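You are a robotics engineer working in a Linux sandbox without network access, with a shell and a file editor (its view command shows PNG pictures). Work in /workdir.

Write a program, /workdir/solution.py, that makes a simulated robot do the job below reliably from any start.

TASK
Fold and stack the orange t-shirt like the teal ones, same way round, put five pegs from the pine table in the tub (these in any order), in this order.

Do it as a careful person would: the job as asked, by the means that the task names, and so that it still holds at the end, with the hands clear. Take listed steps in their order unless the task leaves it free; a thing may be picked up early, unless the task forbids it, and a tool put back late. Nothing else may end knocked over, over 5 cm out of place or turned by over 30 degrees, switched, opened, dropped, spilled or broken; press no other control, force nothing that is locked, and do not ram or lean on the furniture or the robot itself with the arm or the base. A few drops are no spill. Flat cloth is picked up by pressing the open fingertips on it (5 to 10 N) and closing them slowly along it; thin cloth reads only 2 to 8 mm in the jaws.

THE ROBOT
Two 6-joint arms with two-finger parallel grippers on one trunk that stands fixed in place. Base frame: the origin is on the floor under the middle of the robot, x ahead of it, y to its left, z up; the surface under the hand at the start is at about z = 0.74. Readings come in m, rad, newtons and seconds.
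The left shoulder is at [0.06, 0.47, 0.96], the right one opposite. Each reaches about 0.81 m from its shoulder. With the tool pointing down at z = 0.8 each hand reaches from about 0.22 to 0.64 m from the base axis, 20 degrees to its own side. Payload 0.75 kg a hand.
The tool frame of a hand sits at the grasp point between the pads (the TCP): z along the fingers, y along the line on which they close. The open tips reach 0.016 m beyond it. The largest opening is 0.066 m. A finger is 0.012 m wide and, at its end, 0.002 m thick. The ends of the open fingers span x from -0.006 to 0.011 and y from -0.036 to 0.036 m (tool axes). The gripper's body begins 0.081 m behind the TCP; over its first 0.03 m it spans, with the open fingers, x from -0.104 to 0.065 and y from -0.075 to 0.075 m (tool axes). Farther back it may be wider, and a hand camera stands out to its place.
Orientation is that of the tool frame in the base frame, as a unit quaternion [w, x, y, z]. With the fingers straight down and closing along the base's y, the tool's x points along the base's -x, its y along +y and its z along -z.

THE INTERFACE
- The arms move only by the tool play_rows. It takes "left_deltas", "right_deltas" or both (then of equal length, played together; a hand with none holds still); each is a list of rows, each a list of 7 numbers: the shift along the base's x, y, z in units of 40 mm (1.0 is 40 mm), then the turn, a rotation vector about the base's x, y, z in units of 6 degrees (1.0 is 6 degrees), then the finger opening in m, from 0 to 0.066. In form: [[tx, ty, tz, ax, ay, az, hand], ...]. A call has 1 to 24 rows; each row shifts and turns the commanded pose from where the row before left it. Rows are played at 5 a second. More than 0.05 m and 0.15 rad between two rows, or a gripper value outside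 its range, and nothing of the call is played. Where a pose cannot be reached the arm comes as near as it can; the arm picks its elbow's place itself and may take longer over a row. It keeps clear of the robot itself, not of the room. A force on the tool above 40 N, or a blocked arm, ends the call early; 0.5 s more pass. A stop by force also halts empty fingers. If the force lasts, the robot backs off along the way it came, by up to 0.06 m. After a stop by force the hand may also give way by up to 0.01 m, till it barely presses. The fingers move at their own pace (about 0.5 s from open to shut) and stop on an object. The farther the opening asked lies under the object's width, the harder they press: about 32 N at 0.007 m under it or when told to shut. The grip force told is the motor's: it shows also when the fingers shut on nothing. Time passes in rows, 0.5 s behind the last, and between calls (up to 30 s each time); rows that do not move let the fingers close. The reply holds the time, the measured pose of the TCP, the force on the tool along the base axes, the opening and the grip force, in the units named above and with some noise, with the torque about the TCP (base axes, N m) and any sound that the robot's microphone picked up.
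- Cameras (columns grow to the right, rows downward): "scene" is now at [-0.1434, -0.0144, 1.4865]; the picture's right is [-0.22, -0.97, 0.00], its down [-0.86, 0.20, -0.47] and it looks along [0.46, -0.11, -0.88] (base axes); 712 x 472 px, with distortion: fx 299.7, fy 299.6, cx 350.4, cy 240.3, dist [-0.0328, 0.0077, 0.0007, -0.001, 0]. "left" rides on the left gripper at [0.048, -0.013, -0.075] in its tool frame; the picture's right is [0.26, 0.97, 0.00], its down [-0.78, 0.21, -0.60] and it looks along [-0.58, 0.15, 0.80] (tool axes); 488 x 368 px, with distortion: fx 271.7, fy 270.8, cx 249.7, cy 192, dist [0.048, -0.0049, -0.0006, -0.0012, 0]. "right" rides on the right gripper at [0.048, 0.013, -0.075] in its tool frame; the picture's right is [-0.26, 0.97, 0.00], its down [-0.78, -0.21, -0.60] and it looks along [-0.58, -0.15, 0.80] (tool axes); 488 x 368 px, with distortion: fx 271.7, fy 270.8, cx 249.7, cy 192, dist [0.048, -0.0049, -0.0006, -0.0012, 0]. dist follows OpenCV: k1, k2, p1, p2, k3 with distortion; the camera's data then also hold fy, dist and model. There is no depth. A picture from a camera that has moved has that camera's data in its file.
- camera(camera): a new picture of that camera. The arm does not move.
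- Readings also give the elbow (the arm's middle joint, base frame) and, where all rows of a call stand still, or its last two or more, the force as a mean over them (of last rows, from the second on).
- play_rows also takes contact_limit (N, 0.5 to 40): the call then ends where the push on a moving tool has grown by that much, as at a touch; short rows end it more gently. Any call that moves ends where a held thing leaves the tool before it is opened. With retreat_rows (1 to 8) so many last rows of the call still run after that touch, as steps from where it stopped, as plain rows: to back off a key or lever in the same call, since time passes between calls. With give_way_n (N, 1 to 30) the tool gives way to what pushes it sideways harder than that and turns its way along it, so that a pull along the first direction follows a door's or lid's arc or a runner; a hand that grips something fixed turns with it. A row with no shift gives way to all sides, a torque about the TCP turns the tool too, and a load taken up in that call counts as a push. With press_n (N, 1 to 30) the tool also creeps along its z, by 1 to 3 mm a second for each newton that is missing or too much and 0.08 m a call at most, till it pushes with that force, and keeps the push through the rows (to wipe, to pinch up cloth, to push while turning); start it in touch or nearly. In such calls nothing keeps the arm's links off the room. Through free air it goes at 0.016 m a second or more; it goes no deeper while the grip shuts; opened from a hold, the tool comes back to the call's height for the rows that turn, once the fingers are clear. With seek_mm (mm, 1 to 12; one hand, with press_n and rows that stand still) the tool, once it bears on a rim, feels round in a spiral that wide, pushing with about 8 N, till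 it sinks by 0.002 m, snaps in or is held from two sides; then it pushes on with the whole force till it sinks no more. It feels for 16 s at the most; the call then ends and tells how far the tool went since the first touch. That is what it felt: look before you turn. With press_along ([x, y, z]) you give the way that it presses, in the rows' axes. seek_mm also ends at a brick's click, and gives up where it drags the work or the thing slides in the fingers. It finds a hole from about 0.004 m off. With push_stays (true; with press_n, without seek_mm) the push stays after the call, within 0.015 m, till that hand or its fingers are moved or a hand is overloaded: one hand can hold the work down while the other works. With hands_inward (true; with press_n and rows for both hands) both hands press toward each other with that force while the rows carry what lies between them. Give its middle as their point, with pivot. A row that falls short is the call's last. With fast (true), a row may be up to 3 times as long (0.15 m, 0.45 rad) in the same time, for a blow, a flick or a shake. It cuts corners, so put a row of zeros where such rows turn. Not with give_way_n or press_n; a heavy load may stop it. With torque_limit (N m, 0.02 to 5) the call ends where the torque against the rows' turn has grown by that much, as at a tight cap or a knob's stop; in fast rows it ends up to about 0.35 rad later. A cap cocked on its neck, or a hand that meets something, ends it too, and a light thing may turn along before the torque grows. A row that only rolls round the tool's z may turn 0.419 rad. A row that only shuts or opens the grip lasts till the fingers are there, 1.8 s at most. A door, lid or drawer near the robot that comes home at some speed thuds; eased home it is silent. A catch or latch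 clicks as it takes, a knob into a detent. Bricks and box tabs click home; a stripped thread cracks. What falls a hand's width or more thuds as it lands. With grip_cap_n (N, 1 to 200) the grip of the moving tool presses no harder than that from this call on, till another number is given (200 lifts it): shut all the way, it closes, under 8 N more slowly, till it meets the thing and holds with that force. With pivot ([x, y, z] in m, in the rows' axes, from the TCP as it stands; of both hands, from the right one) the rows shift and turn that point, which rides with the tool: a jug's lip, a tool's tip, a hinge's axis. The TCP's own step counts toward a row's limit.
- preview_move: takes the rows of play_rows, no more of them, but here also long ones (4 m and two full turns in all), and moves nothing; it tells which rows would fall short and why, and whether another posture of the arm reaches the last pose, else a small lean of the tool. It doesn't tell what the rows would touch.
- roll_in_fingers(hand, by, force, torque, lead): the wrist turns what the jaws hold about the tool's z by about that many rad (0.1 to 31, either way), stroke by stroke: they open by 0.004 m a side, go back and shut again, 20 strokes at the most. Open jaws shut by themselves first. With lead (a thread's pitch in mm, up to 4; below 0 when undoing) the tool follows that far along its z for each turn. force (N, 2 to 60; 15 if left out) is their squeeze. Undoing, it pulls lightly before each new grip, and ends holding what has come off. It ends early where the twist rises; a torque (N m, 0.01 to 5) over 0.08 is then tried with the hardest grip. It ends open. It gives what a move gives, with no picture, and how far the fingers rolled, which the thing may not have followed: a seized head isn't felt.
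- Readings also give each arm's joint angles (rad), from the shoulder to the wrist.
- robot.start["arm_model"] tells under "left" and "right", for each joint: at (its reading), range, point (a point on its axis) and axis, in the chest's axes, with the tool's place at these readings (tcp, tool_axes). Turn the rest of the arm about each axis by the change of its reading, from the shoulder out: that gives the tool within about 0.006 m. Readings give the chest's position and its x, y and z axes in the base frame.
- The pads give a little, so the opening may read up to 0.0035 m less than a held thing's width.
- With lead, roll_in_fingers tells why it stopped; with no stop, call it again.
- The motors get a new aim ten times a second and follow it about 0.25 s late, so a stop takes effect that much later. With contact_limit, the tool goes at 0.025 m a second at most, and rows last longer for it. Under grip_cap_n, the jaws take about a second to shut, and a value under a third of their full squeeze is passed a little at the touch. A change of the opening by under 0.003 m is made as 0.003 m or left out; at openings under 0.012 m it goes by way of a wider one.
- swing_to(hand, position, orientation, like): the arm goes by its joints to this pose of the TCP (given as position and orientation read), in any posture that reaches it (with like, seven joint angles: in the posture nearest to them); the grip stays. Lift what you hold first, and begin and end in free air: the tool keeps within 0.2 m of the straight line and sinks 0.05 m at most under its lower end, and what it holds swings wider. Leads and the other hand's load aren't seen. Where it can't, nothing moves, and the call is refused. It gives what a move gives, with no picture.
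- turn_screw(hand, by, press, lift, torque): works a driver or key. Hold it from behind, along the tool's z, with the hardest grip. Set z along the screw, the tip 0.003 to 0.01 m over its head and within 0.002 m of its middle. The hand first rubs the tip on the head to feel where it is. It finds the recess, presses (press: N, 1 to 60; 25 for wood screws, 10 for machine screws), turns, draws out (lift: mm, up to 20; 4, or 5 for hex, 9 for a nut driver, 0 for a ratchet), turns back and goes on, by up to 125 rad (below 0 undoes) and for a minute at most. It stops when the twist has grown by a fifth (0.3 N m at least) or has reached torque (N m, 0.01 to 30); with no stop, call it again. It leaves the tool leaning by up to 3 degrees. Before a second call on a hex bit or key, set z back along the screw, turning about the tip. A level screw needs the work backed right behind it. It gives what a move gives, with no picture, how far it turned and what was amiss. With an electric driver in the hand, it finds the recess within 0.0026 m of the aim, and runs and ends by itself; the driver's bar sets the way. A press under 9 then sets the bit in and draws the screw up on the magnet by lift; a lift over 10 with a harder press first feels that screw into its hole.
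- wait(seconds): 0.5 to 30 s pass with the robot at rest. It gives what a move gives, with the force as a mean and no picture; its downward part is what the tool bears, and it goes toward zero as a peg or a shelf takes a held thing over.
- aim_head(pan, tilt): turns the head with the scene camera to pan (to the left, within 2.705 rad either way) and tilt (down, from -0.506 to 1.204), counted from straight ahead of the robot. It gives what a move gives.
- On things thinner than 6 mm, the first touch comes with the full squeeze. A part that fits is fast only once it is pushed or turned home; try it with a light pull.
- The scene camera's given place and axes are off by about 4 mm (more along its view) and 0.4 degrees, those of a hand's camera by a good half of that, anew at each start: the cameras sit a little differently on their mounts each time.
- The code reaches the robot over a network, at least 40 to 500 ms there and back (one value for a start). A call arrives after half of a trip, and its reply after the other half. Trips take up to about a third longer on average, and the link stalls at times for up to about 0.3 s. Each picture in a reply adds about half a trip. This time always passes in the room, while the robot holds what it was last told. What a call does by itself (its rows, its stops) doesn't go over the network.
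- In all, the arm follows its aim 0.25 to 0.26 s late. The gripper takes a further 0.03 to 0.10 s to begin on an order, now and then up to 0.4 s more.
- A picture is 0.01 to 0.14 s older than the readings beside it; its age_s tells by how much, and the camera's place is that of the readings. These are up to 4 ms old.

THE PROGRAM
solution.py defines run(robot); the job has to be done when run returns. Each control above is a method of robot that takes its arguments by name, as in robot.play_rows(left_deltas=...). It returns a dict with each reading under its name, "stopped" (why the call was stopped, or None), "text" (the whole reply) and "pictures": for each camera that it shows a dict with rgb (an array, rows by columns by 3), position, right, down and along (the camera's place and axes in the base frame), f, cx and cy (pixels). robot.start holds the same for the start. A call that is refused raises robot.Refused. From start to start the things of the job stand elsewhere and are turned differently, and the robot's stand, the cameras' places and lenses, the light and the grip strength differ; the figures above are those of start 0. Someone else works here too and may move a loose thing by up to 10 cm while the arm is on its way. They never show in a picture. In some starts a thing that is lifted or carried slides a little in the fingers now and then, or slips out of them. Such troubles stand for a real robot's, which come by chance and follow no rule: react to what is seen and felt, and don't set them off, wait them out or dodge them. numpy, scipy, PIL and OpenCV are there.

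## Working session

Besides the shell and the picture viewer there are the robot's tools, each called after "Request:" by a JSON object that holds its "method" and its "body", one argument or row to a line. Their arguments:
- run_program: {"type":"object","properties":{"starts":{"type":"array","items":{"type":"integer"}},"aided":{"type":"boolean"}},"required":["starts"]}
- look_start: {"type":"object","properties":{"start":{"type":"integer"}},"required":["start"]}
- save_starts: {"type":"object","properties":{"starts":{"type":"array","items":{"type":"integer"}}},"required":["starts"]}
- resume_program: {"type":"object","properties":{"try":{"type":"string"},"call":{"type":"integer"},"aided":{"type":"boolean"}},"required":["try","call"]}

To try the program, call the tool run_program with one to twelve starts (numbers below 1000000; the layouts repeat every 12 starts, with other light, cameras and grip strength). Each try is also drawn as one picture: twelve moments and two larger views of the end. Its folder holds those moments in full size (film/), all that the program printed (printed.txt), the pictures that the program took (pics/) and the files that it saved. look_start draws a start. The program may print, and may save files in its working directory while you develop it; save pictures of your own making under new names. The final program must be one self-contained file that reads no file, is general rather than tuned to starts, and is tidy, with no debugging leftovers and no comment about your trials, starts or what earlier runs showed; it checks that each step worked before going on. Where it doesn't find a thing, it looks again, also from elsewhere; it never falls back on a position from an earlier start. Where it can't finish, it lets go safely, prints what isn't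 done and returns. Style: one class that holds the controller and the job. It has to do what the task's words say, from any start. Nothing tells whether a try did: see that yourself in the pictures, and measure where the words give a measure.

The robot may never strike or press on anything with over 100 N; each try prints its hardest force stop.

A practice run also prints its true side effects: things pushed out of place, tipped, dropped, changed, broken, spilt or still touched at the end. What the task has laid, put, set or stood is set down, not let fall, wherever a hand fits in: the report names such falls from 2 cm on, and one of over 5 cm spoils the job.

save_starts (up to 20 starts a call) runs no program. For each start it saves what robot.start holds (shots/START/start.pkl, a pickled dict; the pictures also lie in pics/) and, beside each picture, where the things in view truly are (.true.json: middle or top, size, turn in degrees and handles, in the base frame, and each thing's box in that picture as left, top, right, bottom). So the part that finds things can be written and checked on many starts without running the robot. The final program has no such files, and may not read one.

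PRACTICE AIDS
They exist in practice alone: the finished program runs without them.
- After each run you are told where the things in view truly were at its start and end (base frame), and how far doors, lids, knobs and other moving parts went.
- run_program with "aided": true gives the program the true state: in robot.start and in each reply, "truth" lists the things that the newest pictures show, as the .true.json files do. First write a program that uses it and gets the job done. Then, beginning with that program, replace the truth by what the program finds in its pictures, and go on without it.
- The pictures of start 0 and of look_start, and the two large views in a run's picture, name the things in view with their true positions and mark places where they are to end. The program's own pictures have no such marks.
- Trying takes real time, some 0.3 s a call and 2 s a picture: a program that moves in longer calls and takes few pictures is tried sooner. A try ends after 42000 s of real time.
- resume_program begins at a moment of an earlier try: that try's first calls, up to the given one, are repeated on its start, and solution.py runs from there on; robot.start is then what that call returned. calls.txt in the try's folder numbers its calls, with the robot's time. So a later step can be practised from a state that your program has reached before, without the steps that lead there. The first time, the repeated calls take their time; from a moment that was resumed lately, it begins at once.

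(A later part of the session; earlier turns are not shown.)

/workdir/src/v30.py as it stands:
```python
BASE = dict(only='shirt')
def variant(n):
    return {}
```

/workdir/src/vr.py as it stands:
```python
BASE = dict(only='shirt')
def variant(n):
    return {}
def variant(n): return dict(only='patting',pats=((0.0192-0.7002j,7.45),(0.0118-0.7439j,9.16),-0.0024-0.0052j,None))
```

View /tmp/e.png

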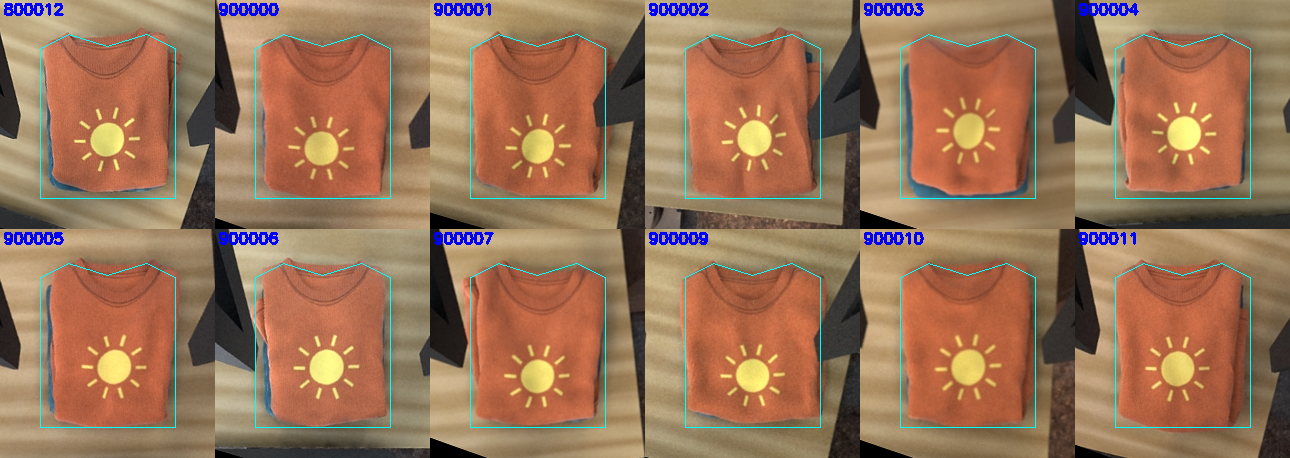

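View /tmp/t.png

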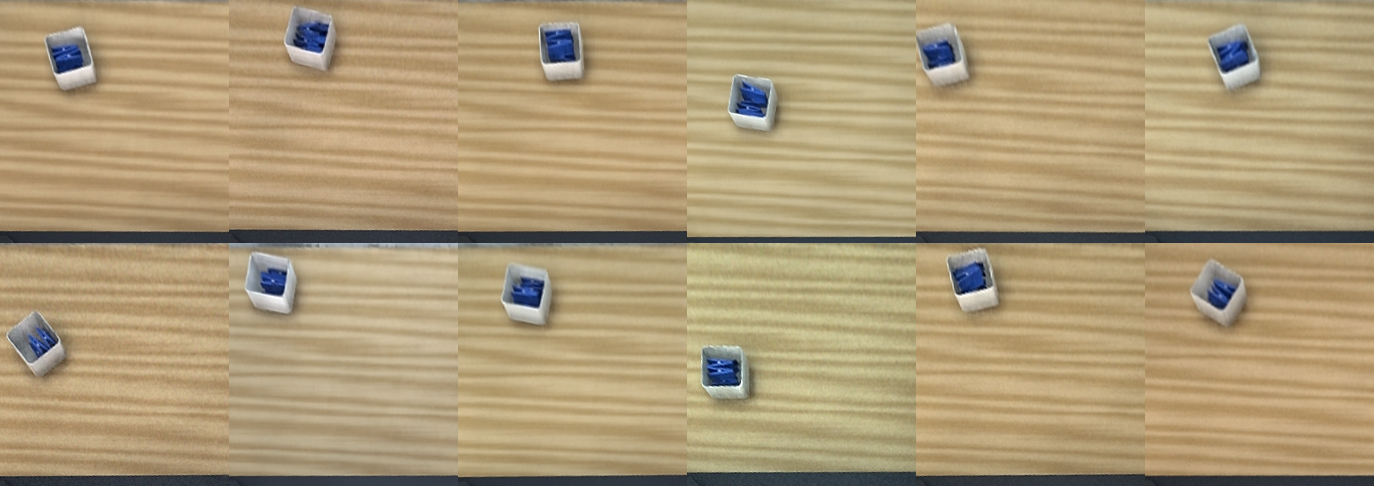

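View /workdir/runs/085_start900003/film.png

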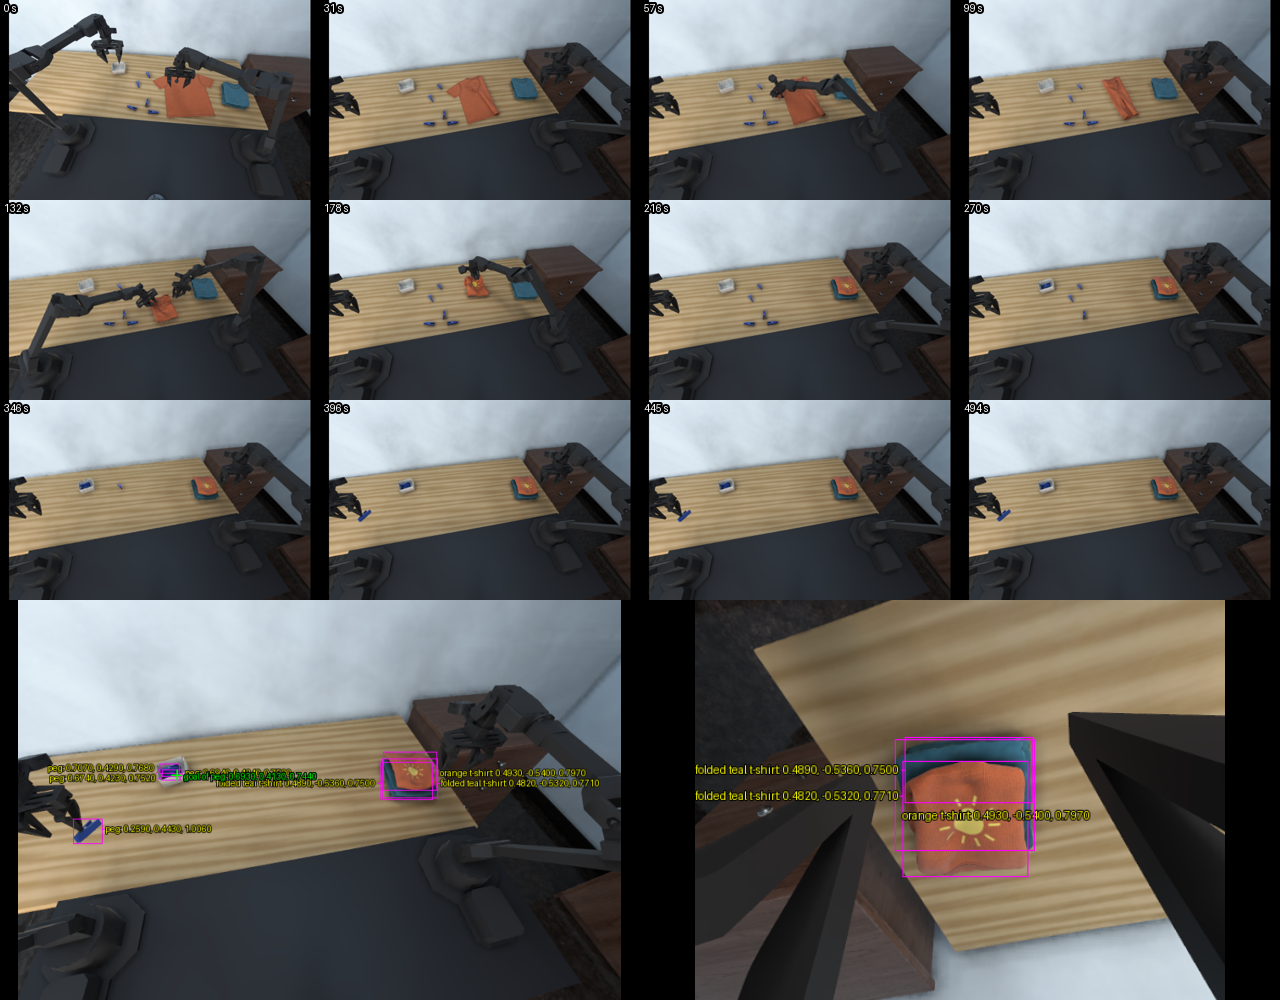

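```bash
cd /workdir && cat src/b_shirt.py
```

```text
    # ------------------------------------------------------------------ cloth handling

    def pinch(self, grips, force):
        """Presses open fingers on the cloth and shuts them. Returns where each hand found its place.

        A grip holds: point, height, facing, lean, width, anchor (the way to the finger that stays put,
        or 0) and outline with its heights (a piece of the cloth's edge to aim by). Without that edge
        in view, or with no cloth in the jaws, the hands come away again and the result is None.
        """
        def above(grip, rise, offset=0j):
            return xyz(grip['point'] + offset, grip['height'] + rise), tool(grip['facing'], grip['lean']), grip['width']

        low = {hand: grip['heights'][1] - grip['height'] + 0.024 for hand, grip in grips.items()}
        if not self.move({hand: [self.aim(hand, g['point'], 0.15, g['facing'], g['width'], g['lean']),
                                 above(g, low[hand] + 0.04), above(g, low[hand])] for hand, g in grips.items()}):
            return None
        offsets = {hand: self.peek(hand, 'orange', g['outline'], g['heights']) for hand, g in grips.items()}
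        if None in offsets.values():
            return None
        if max(map(abs, offsets.values())) > 0.004:
            self.move({hand: [above(g, low[hand] + 0.012, offsets[hand]), above(g, low[hand] - 0.004, offsets[hand])]
                       for hand, g in grips.items()})
        self.press({hand: (g['point'] + offsets[hand], g['height']) for hand, g in grips.items()}, force)
        paths = {}
        for hand, grip in grips.items():
            tip, rotation, width = self.command[hand]
            across = rotation.apply([0, width / 2, 0])
            across = np.r_[across[:2] * np.sign(dot(flat(across), grip['anchor'])), -abs(across[2])]
            paths[hand] = [(tip + f * across, rotation, width * (1 - f) * (width * (1 - f) > 0.0124))
                           for f in (0.16, 0.32, 0.48, 0.64, 0.8, 0.92, 1, 1)]
        self.move(paths)
        for _ in range(2):
            self.move({hand: [self.shifted(hand, opening=width) for width in (self.opening(hand) + 0.0032, 0, 0)]
                       for hand in grips if self.state[hand + '_gripper_force'] < 16})
        self.move({hand: [self.shifted(hand, up=0.004 - self.lag(hand)[2])] * 2 for hand in grips})
        if self.holds_cloth(*grips):
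            return offsets
        self.let_go(*grips)
        return None

    def holds_cloth(self, *hands):
        return min(map(self.opening, hands)) > 0.0008

    def let_go(self, *hands, opening=0.03):
        """Opens the fingers and draws them back along their length."""
        self.move({hand: [self.shifted(hand, opening=opening)] for hand in hands})
        paths = {}
        for hand in hands:
            tip, rotation, _ = self.command[hand]
            paths[hand] = [(tip - rotation.apply([0, 0, 0.06]), rotation, opening)]
        self.move(paths, 0.025)

    def slide(self, hand, start, goal, facing, width, height, force, turn=0.0):
        """Drags something over the table with the fingertips, turning them by that angle on the way."""
        lean = self.lean_for(hand, max(start, goal, key=lambda z: abs(z - SHOULDER[hand])), (height - 0.02, 0.06))
        self.go(hand, self.aim(hand, start, height + 0.115, facing, width, lean),
                *[(xyz(start, height + rise), tool(facing, lean), width) for rise in (0.07, 0.035)])
        self.press({hand: (start, height)}, force)
        pressed = self.command[hand][0][2] - TABLE
        self.go(hand, (xyz(goal, pressed), tool(facing * np.exp(1j * turn), lean), width), step=0.015)
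        self.go(hand, self.lifted(hand, height + 0.068))

    # ------------------------------------------------------------------ finding the shirts

    def find(self, view, name, corners, heights, slack, near=None):
        """The frame and the swelling of an outline, sought on the whole table or near a frame; or None."""
        if near is None:
            turns, points = np.arange(-48, 49, 6), self.grid(0.52 - 0.15j, 0.36, 0.7, 0.006)
        else:
            middle = place(near, (corners.real.min() + corners.real.max()) / 2)
            turns, points = np.degrees(np.angle(near[1])) + np.arange(-28, 29, 4), self.grid(middle, 0.3, 0.3, 0.006)
        frame, cover = self.search(self.mask(view, name, points, np.mean(heights)), points, corners, np.radians(turns))
        frame, sizes, match = self.fit(view, name, frame, corners, heights, slack)
        self.note(f'find {cover:.2f} {match:.2f}')
        return (frame, sizes) if cover + match / 4 > 0.47 and match > 0.25 else None

    def find_shirt(self, view, folded):
        """The shirt, of which the sides in `folded` are folded in."""
        def slack(points, normals):
            fold = np.any([normals.imag * side > 0.99 for side in (0, *folded)], axis=0)
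            return [fold, fold * (1 - points.real / CORNER), (normals.real < -0.99) & (len(folded) == 2)]

        halves = [STRIP if side in folded else FLAT for side in (1, -1)]
        return self.find(view, 'orange', both_sides(*halves), (0.003, 0.008 if folded else 0.004), slack)

    def find_packet(self, view, near):
        return self.find(view, 'orange', both_sides(PACKET), (0.008, 0.02), packet_slack, near)

    def find_dropped(self, view, hitch, base):
        """The folded shirt that slipped from the hand at `hitch`, by its crease: the collar may be tucked under."""
        points = self.grid(hitch, 0.3, 0.3, 0.004)
        cloth = points[self.mask(view, 'orange', points, base + 0.02) > 0]
        if len(cloth) < 600:
            return None
        middle = complex(np.median(cloth.real), np.median(cloth.imag))
        heading = unit(hitch - middle)
        ahead = dot(cloth[np.abs(cloth - middle) < 0.16] - middle, heading)
        return (middle + heading * (np.percentile(ahead, 98) + CREASE), -heading), np.zeros(2)

    def find_pile(self, view, near=None):
        return self.find(view, 'teal', both_sides(PACKET), (0.008, 0.034), packet_slack, near)

    def see_shirt(self, folded):
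        view, (frame, sizes) = self.locate('the orange shirt', 'right', self.find_shirt, folded)
        return view, frame, sizes

    # ------------------------------------------------------------------ folding the sides

    def bring_shirt(self, folded, best_place):
        """Slides the shirt by its two ends till it lies where `best_place` wants it, and tells how it lies."""
        for attempt in range(4):
            view, frame, sizes = self.see_shirt(folded)
            goal = best_place(frame)
            ends = ((0.1, 0.38, 0.002), (0.36, 0.08, 0.008))[::-1 if local(frame, goal[0]).real > 0.005 else 1]
            self.note('goal', frame, goal)
            if attempt == 3 or all(abs(place(goal, at) - place(frame, at)) < 0.016 for at, _, _ in ends):
                return view, frame, sizes
            for at, pivot, height in ends:
                start, target = place(frame, at), place(goal, at)
                if abs(target - start) > 0.01:
                    self.slide('right', start, target, frame[1] * 1j, 0.02, height, 7)
                    direction = unit((target - place(frame, pivot)) / (at - pivot))
                    frame = (target - direction * at, direction)

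    def edge_grip(self, frame, side, edge, inward, outline):
        """A grip just inside an edge of one side; the edge is given as if on the left."""
        inward, width = frame[1] * mirror(inward, side), 0.036
        point, facing = place(frame, mirror(edge, side)) + inward * width / 2, inward * 1j * side
        return dict(point=point, height=0.002, facing=facing, width=width, anchor=inward,
                    lean=self.lean_for('right', point, (-0.015, 0.06), along=facing),
                    outline=place(frame, half(outline, side)), heights=(0.003, 0.003))

    def cuff_grip(self, frame, side):
        outline = [0.2 + HEM, ARMPIT, CUFF_LOW, CUFF_HIGH]
        return self.edge_grip(frame, side, (CUFF_LOW + CUFF_HIGH) / 2, 0.5 - 0.866j, outline)

    def stray_grip(self, view, frame, side):
        """A grip on cloth that still lies well outside the fold of that side, or None."""
        points = self.grid(0.23 + 1j * (HALF_WIDTH + 0.1), 0.23, 0.1, 0.004)
        outside = 0.004 * (self.mask(view, 'orange', place(frame, mirror(points, side)), 0.01) > 0).sum(axis=1)
        k = 6 + np.argmax(np.convolve(outside, np.ones(13), 'valid'))
        edge = points[k - 6:k + 7:3, 0] + 1j * outside[k - 6:k + 7:3]
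        self.note(f'stray {side} u={edge[2].real:.2f} {outside[k - 3:k + 4].mean():.3f}')
        return self.edge_grip(frame, side, edge[2], -1j, edge) if outside[k - 3:k + 4].mean() > 0.032 else None

    def lay_over(self, frame, side, grip, force):
        """Pinches an edge and lays it across that side's fold. False if it got no hold.

        It is laid a little toward the collar: so the shirt tapers, and its hem will fit under its shoulders.
        The parted fingers brush the edge flat, and back off as they rise so as not to hook into the cuff.
        """
        offsets = self.pinch({'right': grip}, force)
        if offsets is None:
            return False
        start, over = flat(self.command['right'][0]), -1j * side * frame[1]
        if not self.go('right', (xyz(start, 0.018), self.command['right'][1], 0)) or not self.holds_cloth('right'):
            self.let_go('right')
            return False
        fold, top, bow, end = (0.09, 0.06, 0.014, 0.028) if side > 0 else (0.085, 0.055, 0.011, 0.027)
        held = local(frame, grip['point'] + grip['anchor'] * grip['width'] / 2)
        goal = place(frame, np.conj(held) + 2j * side * fold + 0.0225) + offsets['right']
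        top *= min(1, 0.4 + abs(goal - start) / 0.3)
        turn, lean, path = frame[1] ** 2 / grip['facing'] ** 2, -0.61 * over, []
        for f in (0.05, 0.12, 0.2, 0.3, 0.42, 0.55, 0.7, 0.85, 1):
            point = start + (goal - start) * f - frame[1] * bow * np.sin(np.pi * f)
            height = np.interp(f, [0, 0.12, 0.3, 0.55, 1], [0.018, 0.8 * top, top, top, end])
            path.append(self.aim('right', point, height, grip['facing'] * turn ** f, 0,
                                 grip['lean'] * (1 - f) + lean * f))
        if not self.go('right', *path, step=0.047):
            self.let_go('right')
            return True

        def leaving(back, rise, opening):
            point = goal + over * (0.04 * np.exp(0.3j * side) + back / 3) - frame[1] * back
            return self.aim('right', point, height + rise, grip['facing'] * turn, opening, lean)

        self.go('right', self.shifted('right', up=0.5 * np.clip(self.lag('right')[2], -0.012, 0.012), opening=0.012))
        height = self.command['right'][0][2] - TABLE
        self.go('right', leaving(0, 0.002, 0.012), step=0.02)
        self.go('right', leaving(0.012, 0.016, 0.012), leaving(0.028, 0.03, 0.03), leaving(0.055, 0.07, 0.05),
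                step=0.025)
        return True

    def fold_side(self, side, folded):
        """Folds one more side in, and then whatever is left lying outside its fold."""
        def cuff_in_reach(frame):
            for _ in range(40):
                if abs(self.cuff_grip(frame, side)['point'] - SHOULDER['right']) > 0.685:
                    frame = (frame[0] - (0.005 if frame[0].real > 0.255 else 0.005j), frame[1])
            return frame

        _, frame, _ = self.bring_shirt(folded, cuff_in_reach)
        grip = self.cuff_grip(frame, side)
        for attempt in range(4):
            if self.lay_over(frame, side, grip, 9 + attempt):
                folded = folded | {side}
            view, frame, _ = self.see_shirt(folded)
            self.note('side', frame)
            grip = self.stray_grip(view, frame, side) if side in folded else self.cuff_grip(frame, side)
            if grip is None:
                return
        raise RuntimeError('a side of the shirt would not stay folded in')

    # ------------------------------------------------------------------ folding the hem up

    @staticmethod
    def hem_place(frame):
        """The nearest frame at which the left hand reaches both the hem and the place where it is laid."""
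        direction = np.exp(1j * np.clip(np.angle(frame[1]), 0, 0.16))
        origin = place(frame, 0.36) - 0.36 * direction
        origin += direction * max(0, 0.243 - place((origin, direction), 0.09j).real)
        for _ in range(60):
            taken = origin + direction * (0.03 + 0.07j)
            laid = origin + direction * ((COLLAR_X - origin.real) / direction.real - 0.045 + 0.07j)
            if abs(taken - SHOULDER['left']) < 0.645 and abs(laid - SHOULDER['left']) < 0.675:
                break
            origin += 0.005j
        return origin, direction

    def hem_corner(self, view, frame, sizes, side):
        """That corner of the hem, as if on the left: the fitted outline's, unless no cloth is near it."""
        wide, taper, longer = sizes
        corner = -np.clip(longer, -0.02, 0.01) + 1j * (HALF_WIDTH + wide + taper)
        points = self.grid(0.05 + 0.07j, 0.1, 0.08, 0.003)
        cloth = points[self.mask(view, 'orange', place(frame, mirror(points, side)), 0.005) > 0]
        nearest = min(cloth, key=lambda point: abs(point - corner), default=corner)
        self.note(f'corner {side} {nearest - corner:.3f}')
        return nearest if abs(nearest - corner) > 0.02 else corner

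    def hem_grip(self, frame, corner, hand, inset):
        """A grip on that hand's corner of the hem, with the fingers pointing inward so that both hands have room."""
        side, width = SIDE[hand], 0.05
        inward = -1j * side * frame[1]
        point = place(frame, mirror(corner + inset, side))
        lean = self.lean_for(hand, point, (-0.01, 0.07), 0.44 * inward, along=inward)
        return dict(point=point, height=0.002 + width / 2 * np.sin(abs(lean)), facing=frame[1], width=width, anchor=0j,
                    lean=lean, outline=place(frame, half([corner.real + 0.02j, corner, corner + 0.07], side)),
                    heights=(0.005, 0.01))

    def take_hem(self, view, frame, sizes, attempt):
        """Lifts the hem by its corners. Gives where on the shirt each hand holds it, or None."""
        inset = 0.012 - 0.01j + 0.005 * attempt * (1 - 1j)
        grips = {hand: self.hem_grip(frame, self.hem_corner(view, frame, sizes, SIDE[hand]), hand, inset)
                 for hand in HANDS}
        offsets = self.pinch(grips, 9 + attempt)
        if offsets is None:
            return None
        lifted = self.move({hand: [self.shifted(hand, 0.01 * frame[1], 0.03)] for hand in HANDS}, 0.02)
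        if lifted and self.holds_cloth(*HANDS):
            return {hand: 1j * local(frame, grips[hand]['point']).imag + offsets[hand] / frame[1] for hand in HANDS}
        self.let_go(*HANDS)
        return None

    def lay_hem(self, view, frame, sizes, held, reach):
        """Draws the shirt nearer by the hem and lays that on its upper half, gathered well inside its sides.
< truncated lines 257-340 >
        self.go('right', self.lifted('right', 0.12))
        for side in (-1, 1):
            point = place(frame, mirror(corner + 0.012, side))
            poses = [self.aim('right', point, heights[1] + rise, facing, OPEN) for rise in (0.08, 0.035)]
            self.go('right', *poses, step=0.045)
            outline = place(frame, half([corner - 0.05j, corner, corner + 0.06], side))
            offsets.append(self.peek('right', name, outline, heights))
        return np.mean([offset or 0j for offset in offsets])

    def grip_crease(self, frame, sizes, facing, base, attempt):
        """Pinches the middle of the crease and lifts it. Gives how far along `facing` from it the hand is, or None."""
        heights = (base + 0.008, base + 0.025)
        middle = CREASE - sizes[1] + 1j * (self.sight_crease('orange', frame, sizes, facing, heights) / frame[1]).imag
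        point = place(frame, middle + 0.01 + 0.004 * attempt)
        grip = dict(point=point, height=base + 0.004, facing=facing, width=0.05, anchor=0j, heights=heights,
                    lean=self.lean_for('right', point, (-0.015, 0.08)),
                    outline=place(frame, middle + np.array([-0.06j, 0.06j])))
        if not self.pinch({'right': grip}, 10 + attempt):
            return None
        aside = dot(flat(self.measured('right')[0]) - point, facing)
        if self.go('right', self.lifted('right', base + 0.025), step=0.02) and self.holds_cloth('right'):
            return aside
        self.let_go('right')
        return None

    def tow(self, points, headings, start, end):
        """Draws the held crease along a stretch of its way. Gives how far it got.

        At first the fingers lean back and keep the crease level, so that its ends come over with its
        middle. At the pile the hand goes high, so that little of the shirt's weight drags on it.
        """
        last = len(points) - 1
        marks = np.r_[0, 4, 10, FLIPPED, FLIPPED + 8, last - np.r_[48, 36, 25, 13, 5, 3, 1, 0]]
        heights = 0.06, 0.085, 0.11, 0.11, 0.098, 0.098, 0.11, 0.11, 0.145, 0.145, 0.125, 0.09, 0.065

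        def pose(k):
            point, height = points[k] + flat(np.clip(self.lag('right'), -0.01, 0.01)), np.interp(k, marks, heights)
            along = np.interp(k, [FLIPPED + 3, FLIPPED + 20], [headings[0], unit(point - SHOULDER['right'])])
            back = -headings[k] * np.interp(k, [0, 10, FLIPPED + 8], [0, 0.7, 0])
            lean = self.lean_for('right', point, (height,), back, unit(along))
            return self.aim('right', point, height, 1j * headings[k], 0, lean)

        for _ in range(3):
            ahead = [pose(k) for k in range(start + 1, end + 1) if (end - k) % 3 == 0 or k > last - 6]
            if self.go('right', *ahead, step=0.047):
                return end
            start += np.argmin(np.abs(points[start:end] - flat(self.command['right'][0])))
            if not self.holds_cloth('right'):
                break
        return start

    def trailing(self, view, hitch, heading):
        """By what angle the collar end trails to the right of its heading, seen from the hand."""
        angles, radii = np.linspace(-1.1, 1.1, 111), np.arange(0.08, 0.25, 0.003)[:, None]
        cloth = self.mask(view, 'orange', hitch - heading * radii * np.exp(1j * angles), 0.01) > 0
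        length = np.median((cloth * radii).max(axis=0)[np.abs(angles) < 0.45])
        band = (cloth & (np.abs(radii - length + 0.0225) < 0.0125)).sum(axis=0)
        self.note(f'trailing {np.degrees(band @ angles / max(1, band.sum())):.1f} length {length:.3f} n {band.sum()}')
        return band @ angles / band.sum() + 0.2 if band.sum() > 200 else None

    def haul(self, way, pile, offset, done):
        """Tows the shirt on from where it is, steering by the camera. Gives the way, the pile and how far it got."""
        (points, headings), swerve, marks = way, np.zeros(len(way[0])), np.arange(len(way[0]))
        last = marks[-1]
        for until, gain in ((FLIPPED, 0), (last - 48, 0), (last - 33, 1), (last - 24, 1.5), (last, 0)):
            if until <= done:
                continue
            done = self.tow(points + 1j * headings * swerve, headings, done, until)
            if done == last or done < until or not self.holds_cloth('right'):
                break
            view = self.photo('scene')
            self.note('carry')
            now = until == last - 48 and self.find_pile(view, pile)
            if now and abs(place(now[0], MIDDLE) - place(pile, MIDDLE)) > 0.02:
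                share = np.clip((marks - done) / 15, 0, 1)
                points = points + share * (place(now[0], local(pile, points)) - points)
                headings, pile = headings * (now[0][1] / pile[1]) ** share, now[0]
            angle = gain and self.trailing(view, flat(self.measured('right')[0]) - offset / 2, headings[done])
            if angle:
                against = np.clip(gain * (TRAIL * angle - swerve[done]), -0.05, 0.05)
                self.note(f'steer {against:.3f}')
                swerve = np.interp(marks, [done, done + 6, last - 16, last - 6], [swerve[done], against, against, 0])
        return (points, headings), pile, done

    def sight_pile(self):
        """The pile's frame, and within it the frame at which the top view shows the pile."""
        for _ in range(3):
            pile, sizes = self.locate('the teal pile', 'right', self.find_pile)[1]
            seen = self.find_pile(self.top_view(pile), pile)
            if seen and abs(place(seen[0], MIDDLE) - place(pile, MIDDLE)) < 0.06:
                return pile, sizes, (local(pile, seen[0][0]), seen[0][1] / pile[1])
        raise RuntimeError('the hand could not see the teal pile')

    def stack(self, frame):
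        """Draws the folded shirt by its crease over itself, so that the collar comes up, and onto the pile.

        Gives the pile's frame for the scene camera, in the top view and for the fingers.
        """
        done, base, sought = 0, 0.0, (self.find_packet, frame)
        pile, pile_sizes, bias = self.sight_pile()
        offset = self.sight_crease('teal', pile, pile_sizes, -1j * pile[1], (0.008, 0.034))
        for attempt in range(4):
            _, (frame, sizes) = self.locate('the folded shirt', 'right', *sought)
            self.note('regrip' if attempt else 'packet', frame, pile)
            heading = -frame[1] if done else frame[1]
            aside = self.grip_crease(frame, sizes, 1j * heading, base, attempt)
            if aside is None:
                continue
            if not done:
                end = place(pile, CREASE - sizes[1] - pile_sizes[1] + 0.007 - 1j * aside) + offset
                self.note(f'aside {aside:.3f} end {local(pile, end):.3f}')
                way = self.route(flat(self.command['right'][0]), heading, pile, end)
                self.go('right', self.shifted('right', up=0.035))
            way, pile, done = self.haul(way, pile, offset, done)
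            kept = self.holds_cloth('right')
            self.let_go('right', opening=0.035)
            if kept and done == len(way[0]) - 1:
                return pile, (place(pile, bias[0]), pile[1] * bias[1]), (pile[0] + offset, pile[1])
            done = np.argmin(np.abs(way[0] - flat(self.command['right'][0])))
            if done <= 20:
                done = 0
            else:
                base = PILE_TOP * (done > len(way[0]) - 100 * LENGTH)
                sought = (self.find_dropped, way[0][done], base)
        raise RuntimeError('the folded shirt could not be brought onto the pile')

    # ------------------------------------------------------------------ squaring the stack

    def top_view(self, pile):
        """The right hand's picture of the pile, always from one pose, so that the arm's errors stay the same."""
        self.park('right')
        return self.watch('right', place(pile, MIDDLE), PILE_TOP, 0.38, pile[1])

    def collar_offset(self, view, pile):
        """How far the dark arc of the collar's seam lies from its place on the pile."""
        points, shifts = self.grid(0.41 + 0j, 0.08, 0.14, 0.001), self.grid(0j, 0.025, 0.06, 0.002).reshape(-1, 1)
        red, _, light = self.sample(view, place(pile, points), PILE_TOP + 0.008)
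        coarse, fine = (cv2.GaussianBlur(np.log(light + 0.02), (0, 0), blur) for blur in (4, 1.5))
        dark = np.clip(coarse - fine, -0.03, 0.03) * cv2.erode((red > 0.25).astype(np.uint8), np.ones((9, 9)))
        arc = 0.022 - 0.058 * np.exp(1j * np.linspace(-1.3, 1.3, 60))
        arcs = (0.42 + shifts + arc * np.exp(1j * shifts.imag / 0.17) - points[0, 0]).astype(np.complex64) / 0.001
        scores = cv2.remap(cv2.GaussianBlur(dark, (0, 0), 2), arcs.imag, arcs.real, cv2.INTER_LINEAR).mean(axis=1)
        if scores.max() < 0.007:
            raise RuntimeError('the collar does not show on top of the pile')
        self.note(f'collar {shifts[scores.argmax(), 0]:.3f} {scores.max():.4f}')
        return shifts[scores.argmax(), 0] + 0.002j

    def overhangs(self, view, name, pile, height):
        """For each way out from the pile's middle: how far that colour stands over its edge, and where on the edge."""
        points, found = self.grid(0j, 0.2, 0.18, 0.002), {}
        mask = (self.mask(view, name, place(pile, points + MIDDLE), height) > 0).astype(np.uint8)
        count, labels = cv2.connectedComponents(cv2.morphologyEx(mask, cv2.MORPH_OPEN, np.ones((3, 3))))
        cloth = max((points[labels == k] for k in range(1, count)), key=len, default=np.zeros(1))
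        for out, edge in ((1, LENGTH / 2), (-1, LENGTH / 2), (1j, HALF_WIDTH), (-1j, HALF_WIDTH)):
            beyond = cloth / out - edge
            along = np.median(beyond[beyond.real > beyond.real.max() - 0.005].imag)
            found[out] = beyond.real.max(), MIDDLE + out * (edge + 1j * np.clip(along, -0.08, 0.08))
        self.note(f'over {name} ' + ' '.join(f'{s[0]*1e3:.0f}' for s in found.values()))
        return found

    def side_gaps(self, view, pile, along):
        """How far the shirt's left and right sides mostly stand over the pile's in that stretch; NaN if unseen."""
        gaps = []
        for out in (1j, -1j):
            found = self.edges(view, 'orange', place(pile, along + out * HALF_WIDTH),
                               np.full(len(along), out * pile[1]), PILE_TOP + 0.014, 0.045)
            gaps.append(np.nanmedian(found) if np.isfinite(found).sum() >= 3 else np.nan)
        return gaps

    def middle_line(self, view, pile, at, otherwise):
        """How far to the left of the pile's middle the shirt's lies at that place along it, if both sides show."""
        left, right = self.side_gaps(view, pile, at + np.linspace(-0.025, 0.025, 11))
        return np.nan_to_num((left - right) / 2, nan=otherwise)

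    def stroke(self, pile, waist, chest):
        """Draws and turns the shirt back over the pile by the errors of its two ends, pressing on the worse one."""
        at, error = (0.365, chest) if abs(chest) + 0.003 > abs(waist) else (0.285, waist)
        start = at + 1j * error.imag - 0.03 * unit(error)
        start += np.clip(start.real, 0.275, 0.378) - start.real
        goal = start - unit(error) * min(abs(error) + 0.005, 0.035)
        self.note(f'stroke {waist * 1e3:.0f} {chest * 1e3:.0f}')
        self.slide('right', place(pile, start), place(pile, goal), -1j * pile[1], 0.05, PILE_TOP + 0.003, 6,
                   np.clip(12 * (waist - chest).imag, -0.3, 0.3))

    def flatten(self, pile):
        """Presses the folds of the stacked shirt down with the open fingertips. Gives the height that they felt."""
        felt, rim = [], both_sides(np.array([0.375 - 0.055j, 0.315 - 0.06j, 0.262 - 0.064j, 0.266]))
        for point in place(pile, np.r_[rim, 0.41]):
            self.go('right', self.lifted('right', 0.11),
                    *[self.aim('right', point, height, -1j * pile[1], 0.045) for height in (0.11, 0.075)])
            self.press({'right': (point, PILE_TOP + 0.004)}, 4)
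            felt.append(self.measured('right')[0][2] - TABLE)
        return np.median(felt)

    def pat(self, pile, out, excess, edge, height, depth):
        """Pushes cloth that stands over a side of the pile back with the sides of the open fingers."""
        def pose(point, level):
            return self.aim('right', place(pile, point - 0.009j), level, -1j * pile[1], 0.04)

        start = edge + out * (excess + 0.025)
        self.go('right', pose(start, 0.14), pose(start, height - 0.008))
        lag = self.lag('right')
        self.go('right', pose(edge - depth * out + flat(lag) / pile[1], height + lag[2]), step=0.01)
        self.go('right', pose(start, height + lag[2] + 0.025), pose(start, 0.14), step=0.025)

    def square_up(self, pile, pile_seen, pile_felt):
        """Strokes the shirt to the middle of the pile, presses it flat and pats in what sticks out at its sides."""
        strokes, pats, top = 0, 0, None
        while True:
            view = self.top_view(pile)
            showing = self.overhangs(view, 'teal', pile_seen, PILE_TOP - 0.008)
            pushed = sum(out * (excess + 0.005) for out, (excess, _) in showing.items() if excess > 0.008)
            pile_seen, pile_felt = [(place(frame, pushed), frame[1]) for frame in (pile_seen, pile_felt)]
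            self.note('pat', pile, pile_seen)
            collar = self.collar_offset(view, pile_seen).imag
            over = self.overhangs(view, 'orange', pile_seen, PILE_TOP + 0.014)
            ahead, behind, left, right = (excess for excess, _ in over.values())
            waist = complex((ahead - behind) / 2, self.middle_line(view, pile_seen, 0.265, 0))
            shoulders = 0.3 * collar + 0.6 * self.middle_line(view, pile_seen, 0.39, collar)
            chest = complex(waist.real, max(shoulders, 0.75 * collar, key=abs))
            self.note(f'ends {waist * 1e3:.0f} {chest * 1e3:.0f}')
            sides = np.nan_to_num(self.side_gaps(view, pile_seen, np.linspace(0.24, 0.42, 31)))
            spurs = [left, right] - np.clip(sides, -0.007, 0.004)
            self.note(f'spurs {spurs * 1e3} sides {sides * 1e3}')
            if strokes < 3 and max(abs(waist), abs(chest)) > (0.009 if top is None else 0.014):
                self.stroke(pile_felt, waist, chest)
                strokes += 1
            elif top is None:
                top = self.flatten(pile_felt)
            elif pats < 3 and (max(spurs) > 0.012 or left + right > 0.019):
                out, pats = (1j, -1j)[np.argmax(spurs)], pats + 1
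                self.pat(pile_felt, out, *over[out], top - 0.001 - 0.002 * pats, 0.002 + 0.001 * pats)
            elif max(ahead, behind, left, right, abs(ahead + behind), abs(left + right)) > 0.025:
                raise RuntimeError('the shirt does not lie square on the pile')
            else:
                return

    def shirt(self):
        self.fold_side(-1, set())
        self.fold_side(1, {-1})
        self.square_up(*self.stack(self.fold_hem()))
```

```bash
cd /workdir && python3 - <<'E'
import cv2,numpy as np
d='runs/085_start900003/pics/'
n=['236_scene','239_left','241_left','249_scene','252_left','254_left']
ims=[cv2.resize(cv2.imread(d+k+'.png'),(488,368)) for k in n]
cv2.imwrite('/tmp/p.png',np.vstack([np.hstack(ims[:3]),np.hstack(ims[3:])]))
n=['125_scene','131_scene','138_right','146_right','148_scene','116_right']
ims=[cv2.resize(cv2.imread(d+k+'.png'),(488,368)) for k in n]
cv2.imwrite('/tmp/p2.png',np.vstack([np.hstack(ims[:3]),np.hstack(ims[3:])]))
E
sed -n '234,252p' runs/085_start900003/calls.txt | cut -c1-260
```

```text
234 369.2 s play_rows
235 369.4 s camera
236 371.0 s play_rows
237 371.2 s camera
238 373.0 s play_rows
239 373.2 s camera
240 374.8 s play_rows
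241 374.9 s camera
242 376.7 s play_rows
243 376.9 s camera
244 379.5 s play_rows
245 379.6 s camera
246 382.5 s play_rows
247 384.0 s play_rows
248 384.2 s camera
249 385.7 s play_rows
250 385.9 s camera
251 387.5 s play_rows
252 387.8 s camera
```

View /tmp/p.png

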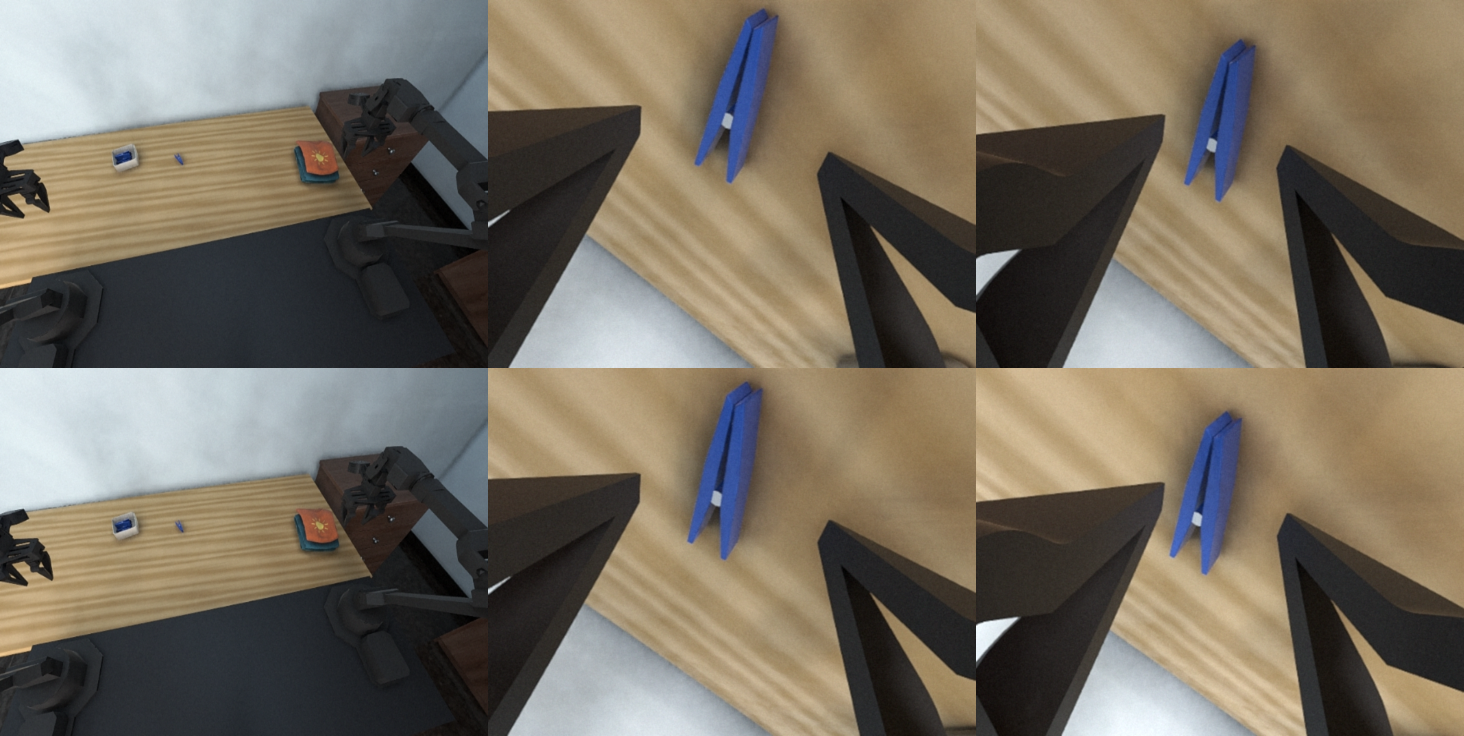

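View /tmp/p2.png

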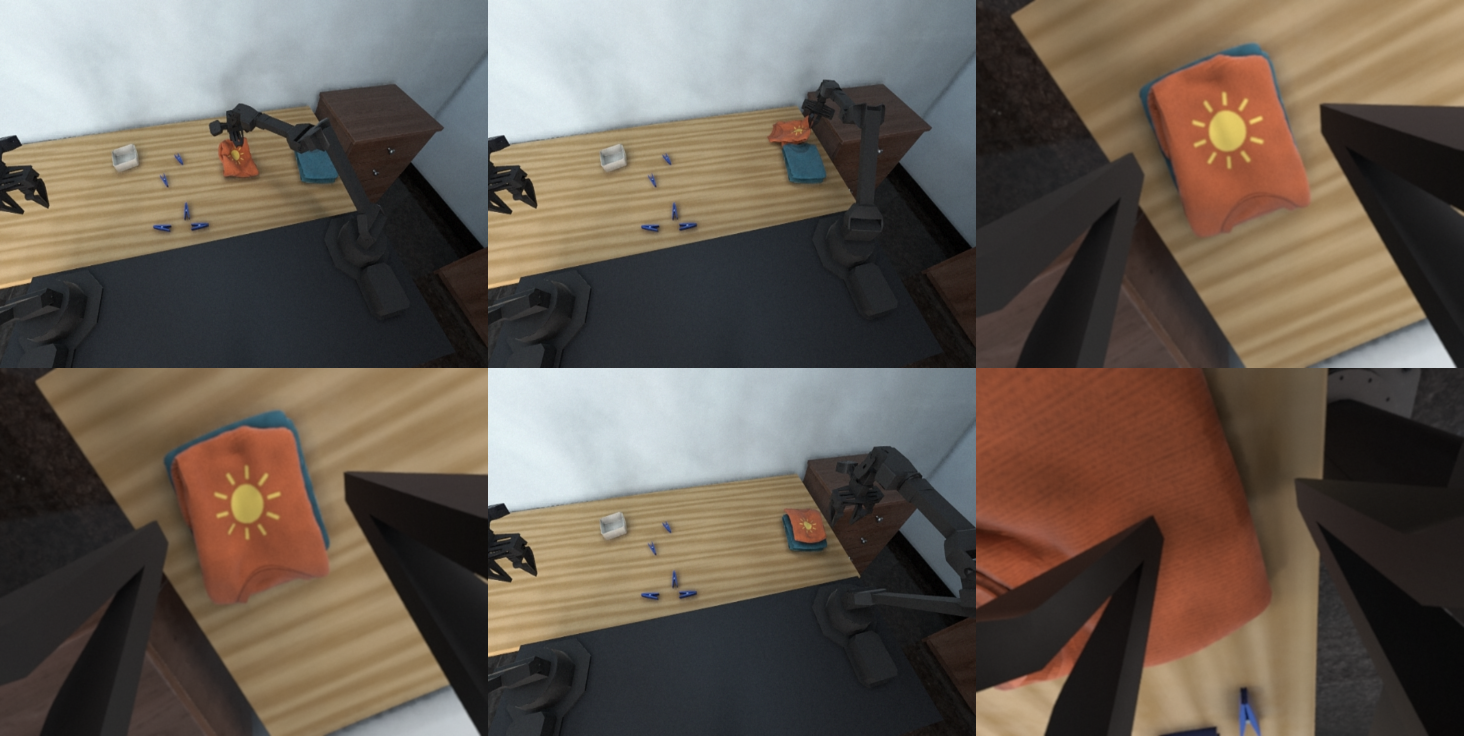

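```bash
cd /workdir && cat pp.py && python3 pp.py runs/085_start900003; sed -n '215,234p' runs/085_start900003/calls.txt | cut -c1-200; cat rs.sh; cat v30.py; cat frames.py
```

```text
from fq import *
for d in sys.argv[1:]:
    j,T,f,m=tops(d); print(d)
    for n in T[1:]:
        v=view(j,d,n); o=[e for e,_ in j.overhangs(v,'orange',f,PILE_TOP+0.014).values()]; t=[e for e,_ in j.overhangs(v,'teal',f,PILE_TOP-0.008).values()]; r=measure(j,v,f)
        print(f' #{n} over a,b,l,r',mm(o),'| sides',mm(j.side_gaps(v,f,np.linspace(.24,.42,31))),'| waist,chest,collar',mm([j.middle_line(v,f,.265,np.nan),j.middle_line(v,f,.39,np.nan),r[12]]),'| L W fill rot',mm(r[:4]),'stick r,l',mm(r[10:12]))
runs/085_start900003
 #116 over a,b,l,r   -6   -3   -4  -11 | sides  -12  -12 | waist,chest,collar   -0    3   12 | L W fill rot  221  175   90    0 stick r,l    2    7
 #123 over a,b,l,r   -6   -7  -14   -1 | sides  -17   -8 | waist,chest,collar   -3   -6    0 | L W fill rot  218  175   89    0 stick r,l    9    3
215 340.0 s play_rows
216 341.2 s play_rows
217 345.3 s play_rows
218 346.2 s swing_to
219 346.4 s camera
220 350.2 s play_rows
221 351.7 s play_rows
222 351.8 s camera
223 353.0 s play_rows
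224 353.1 s camera
225 354.3 s play_rows
226 356.2 s play_rows
227 357.7 s play_rows
228 359.0 s play_rows
229 362.9 s play_rows
230 363.1 s camera
231 366.0 s play_rows
232 367.5 s play_rows
233 367.6 s camera
234 369.2 s play_rows
#!/bin/bash
# rs.sh base "dict args": builds solution.py for a resumed try
(cat src/$1; echo "def variant(n): return dict($2)") > src/vr.py; python3 mk.py vr.py
# frames.py dir : the arguments for a resumed squaring
from fq import *
d=sys.argv[1]; j,T,seen,m=tops(d)
s=max(n for n in m if 'scene' in m[n] and n<T[0]); pile,sizes=j.find_pile(view(j,d,s))
R=[n for n in m if 'right' in m[n] and n>T[0]][:2]; corner=CREASE-sizes[1]+1j*(HALF_WIDTH+sizes[0]); o=[]
for side,n in zip((-1,1),R):
    outline=place(pile,half([corner-0.05j,corner,corner+0.06],side))
    o.append(j.offset(view(j,d,n),'teal',*border(outline,0.005),(0.008,0.034))[0])
f=lambda p:f'({p[0]:.4f},{np.degrees(np.angle(p[1])):.2f})'
print(f"only='patting',pats=({f(pile)},{f(seen)},{np.mean(o):.4f},None)")cat: v30.py: No such file or directory
```

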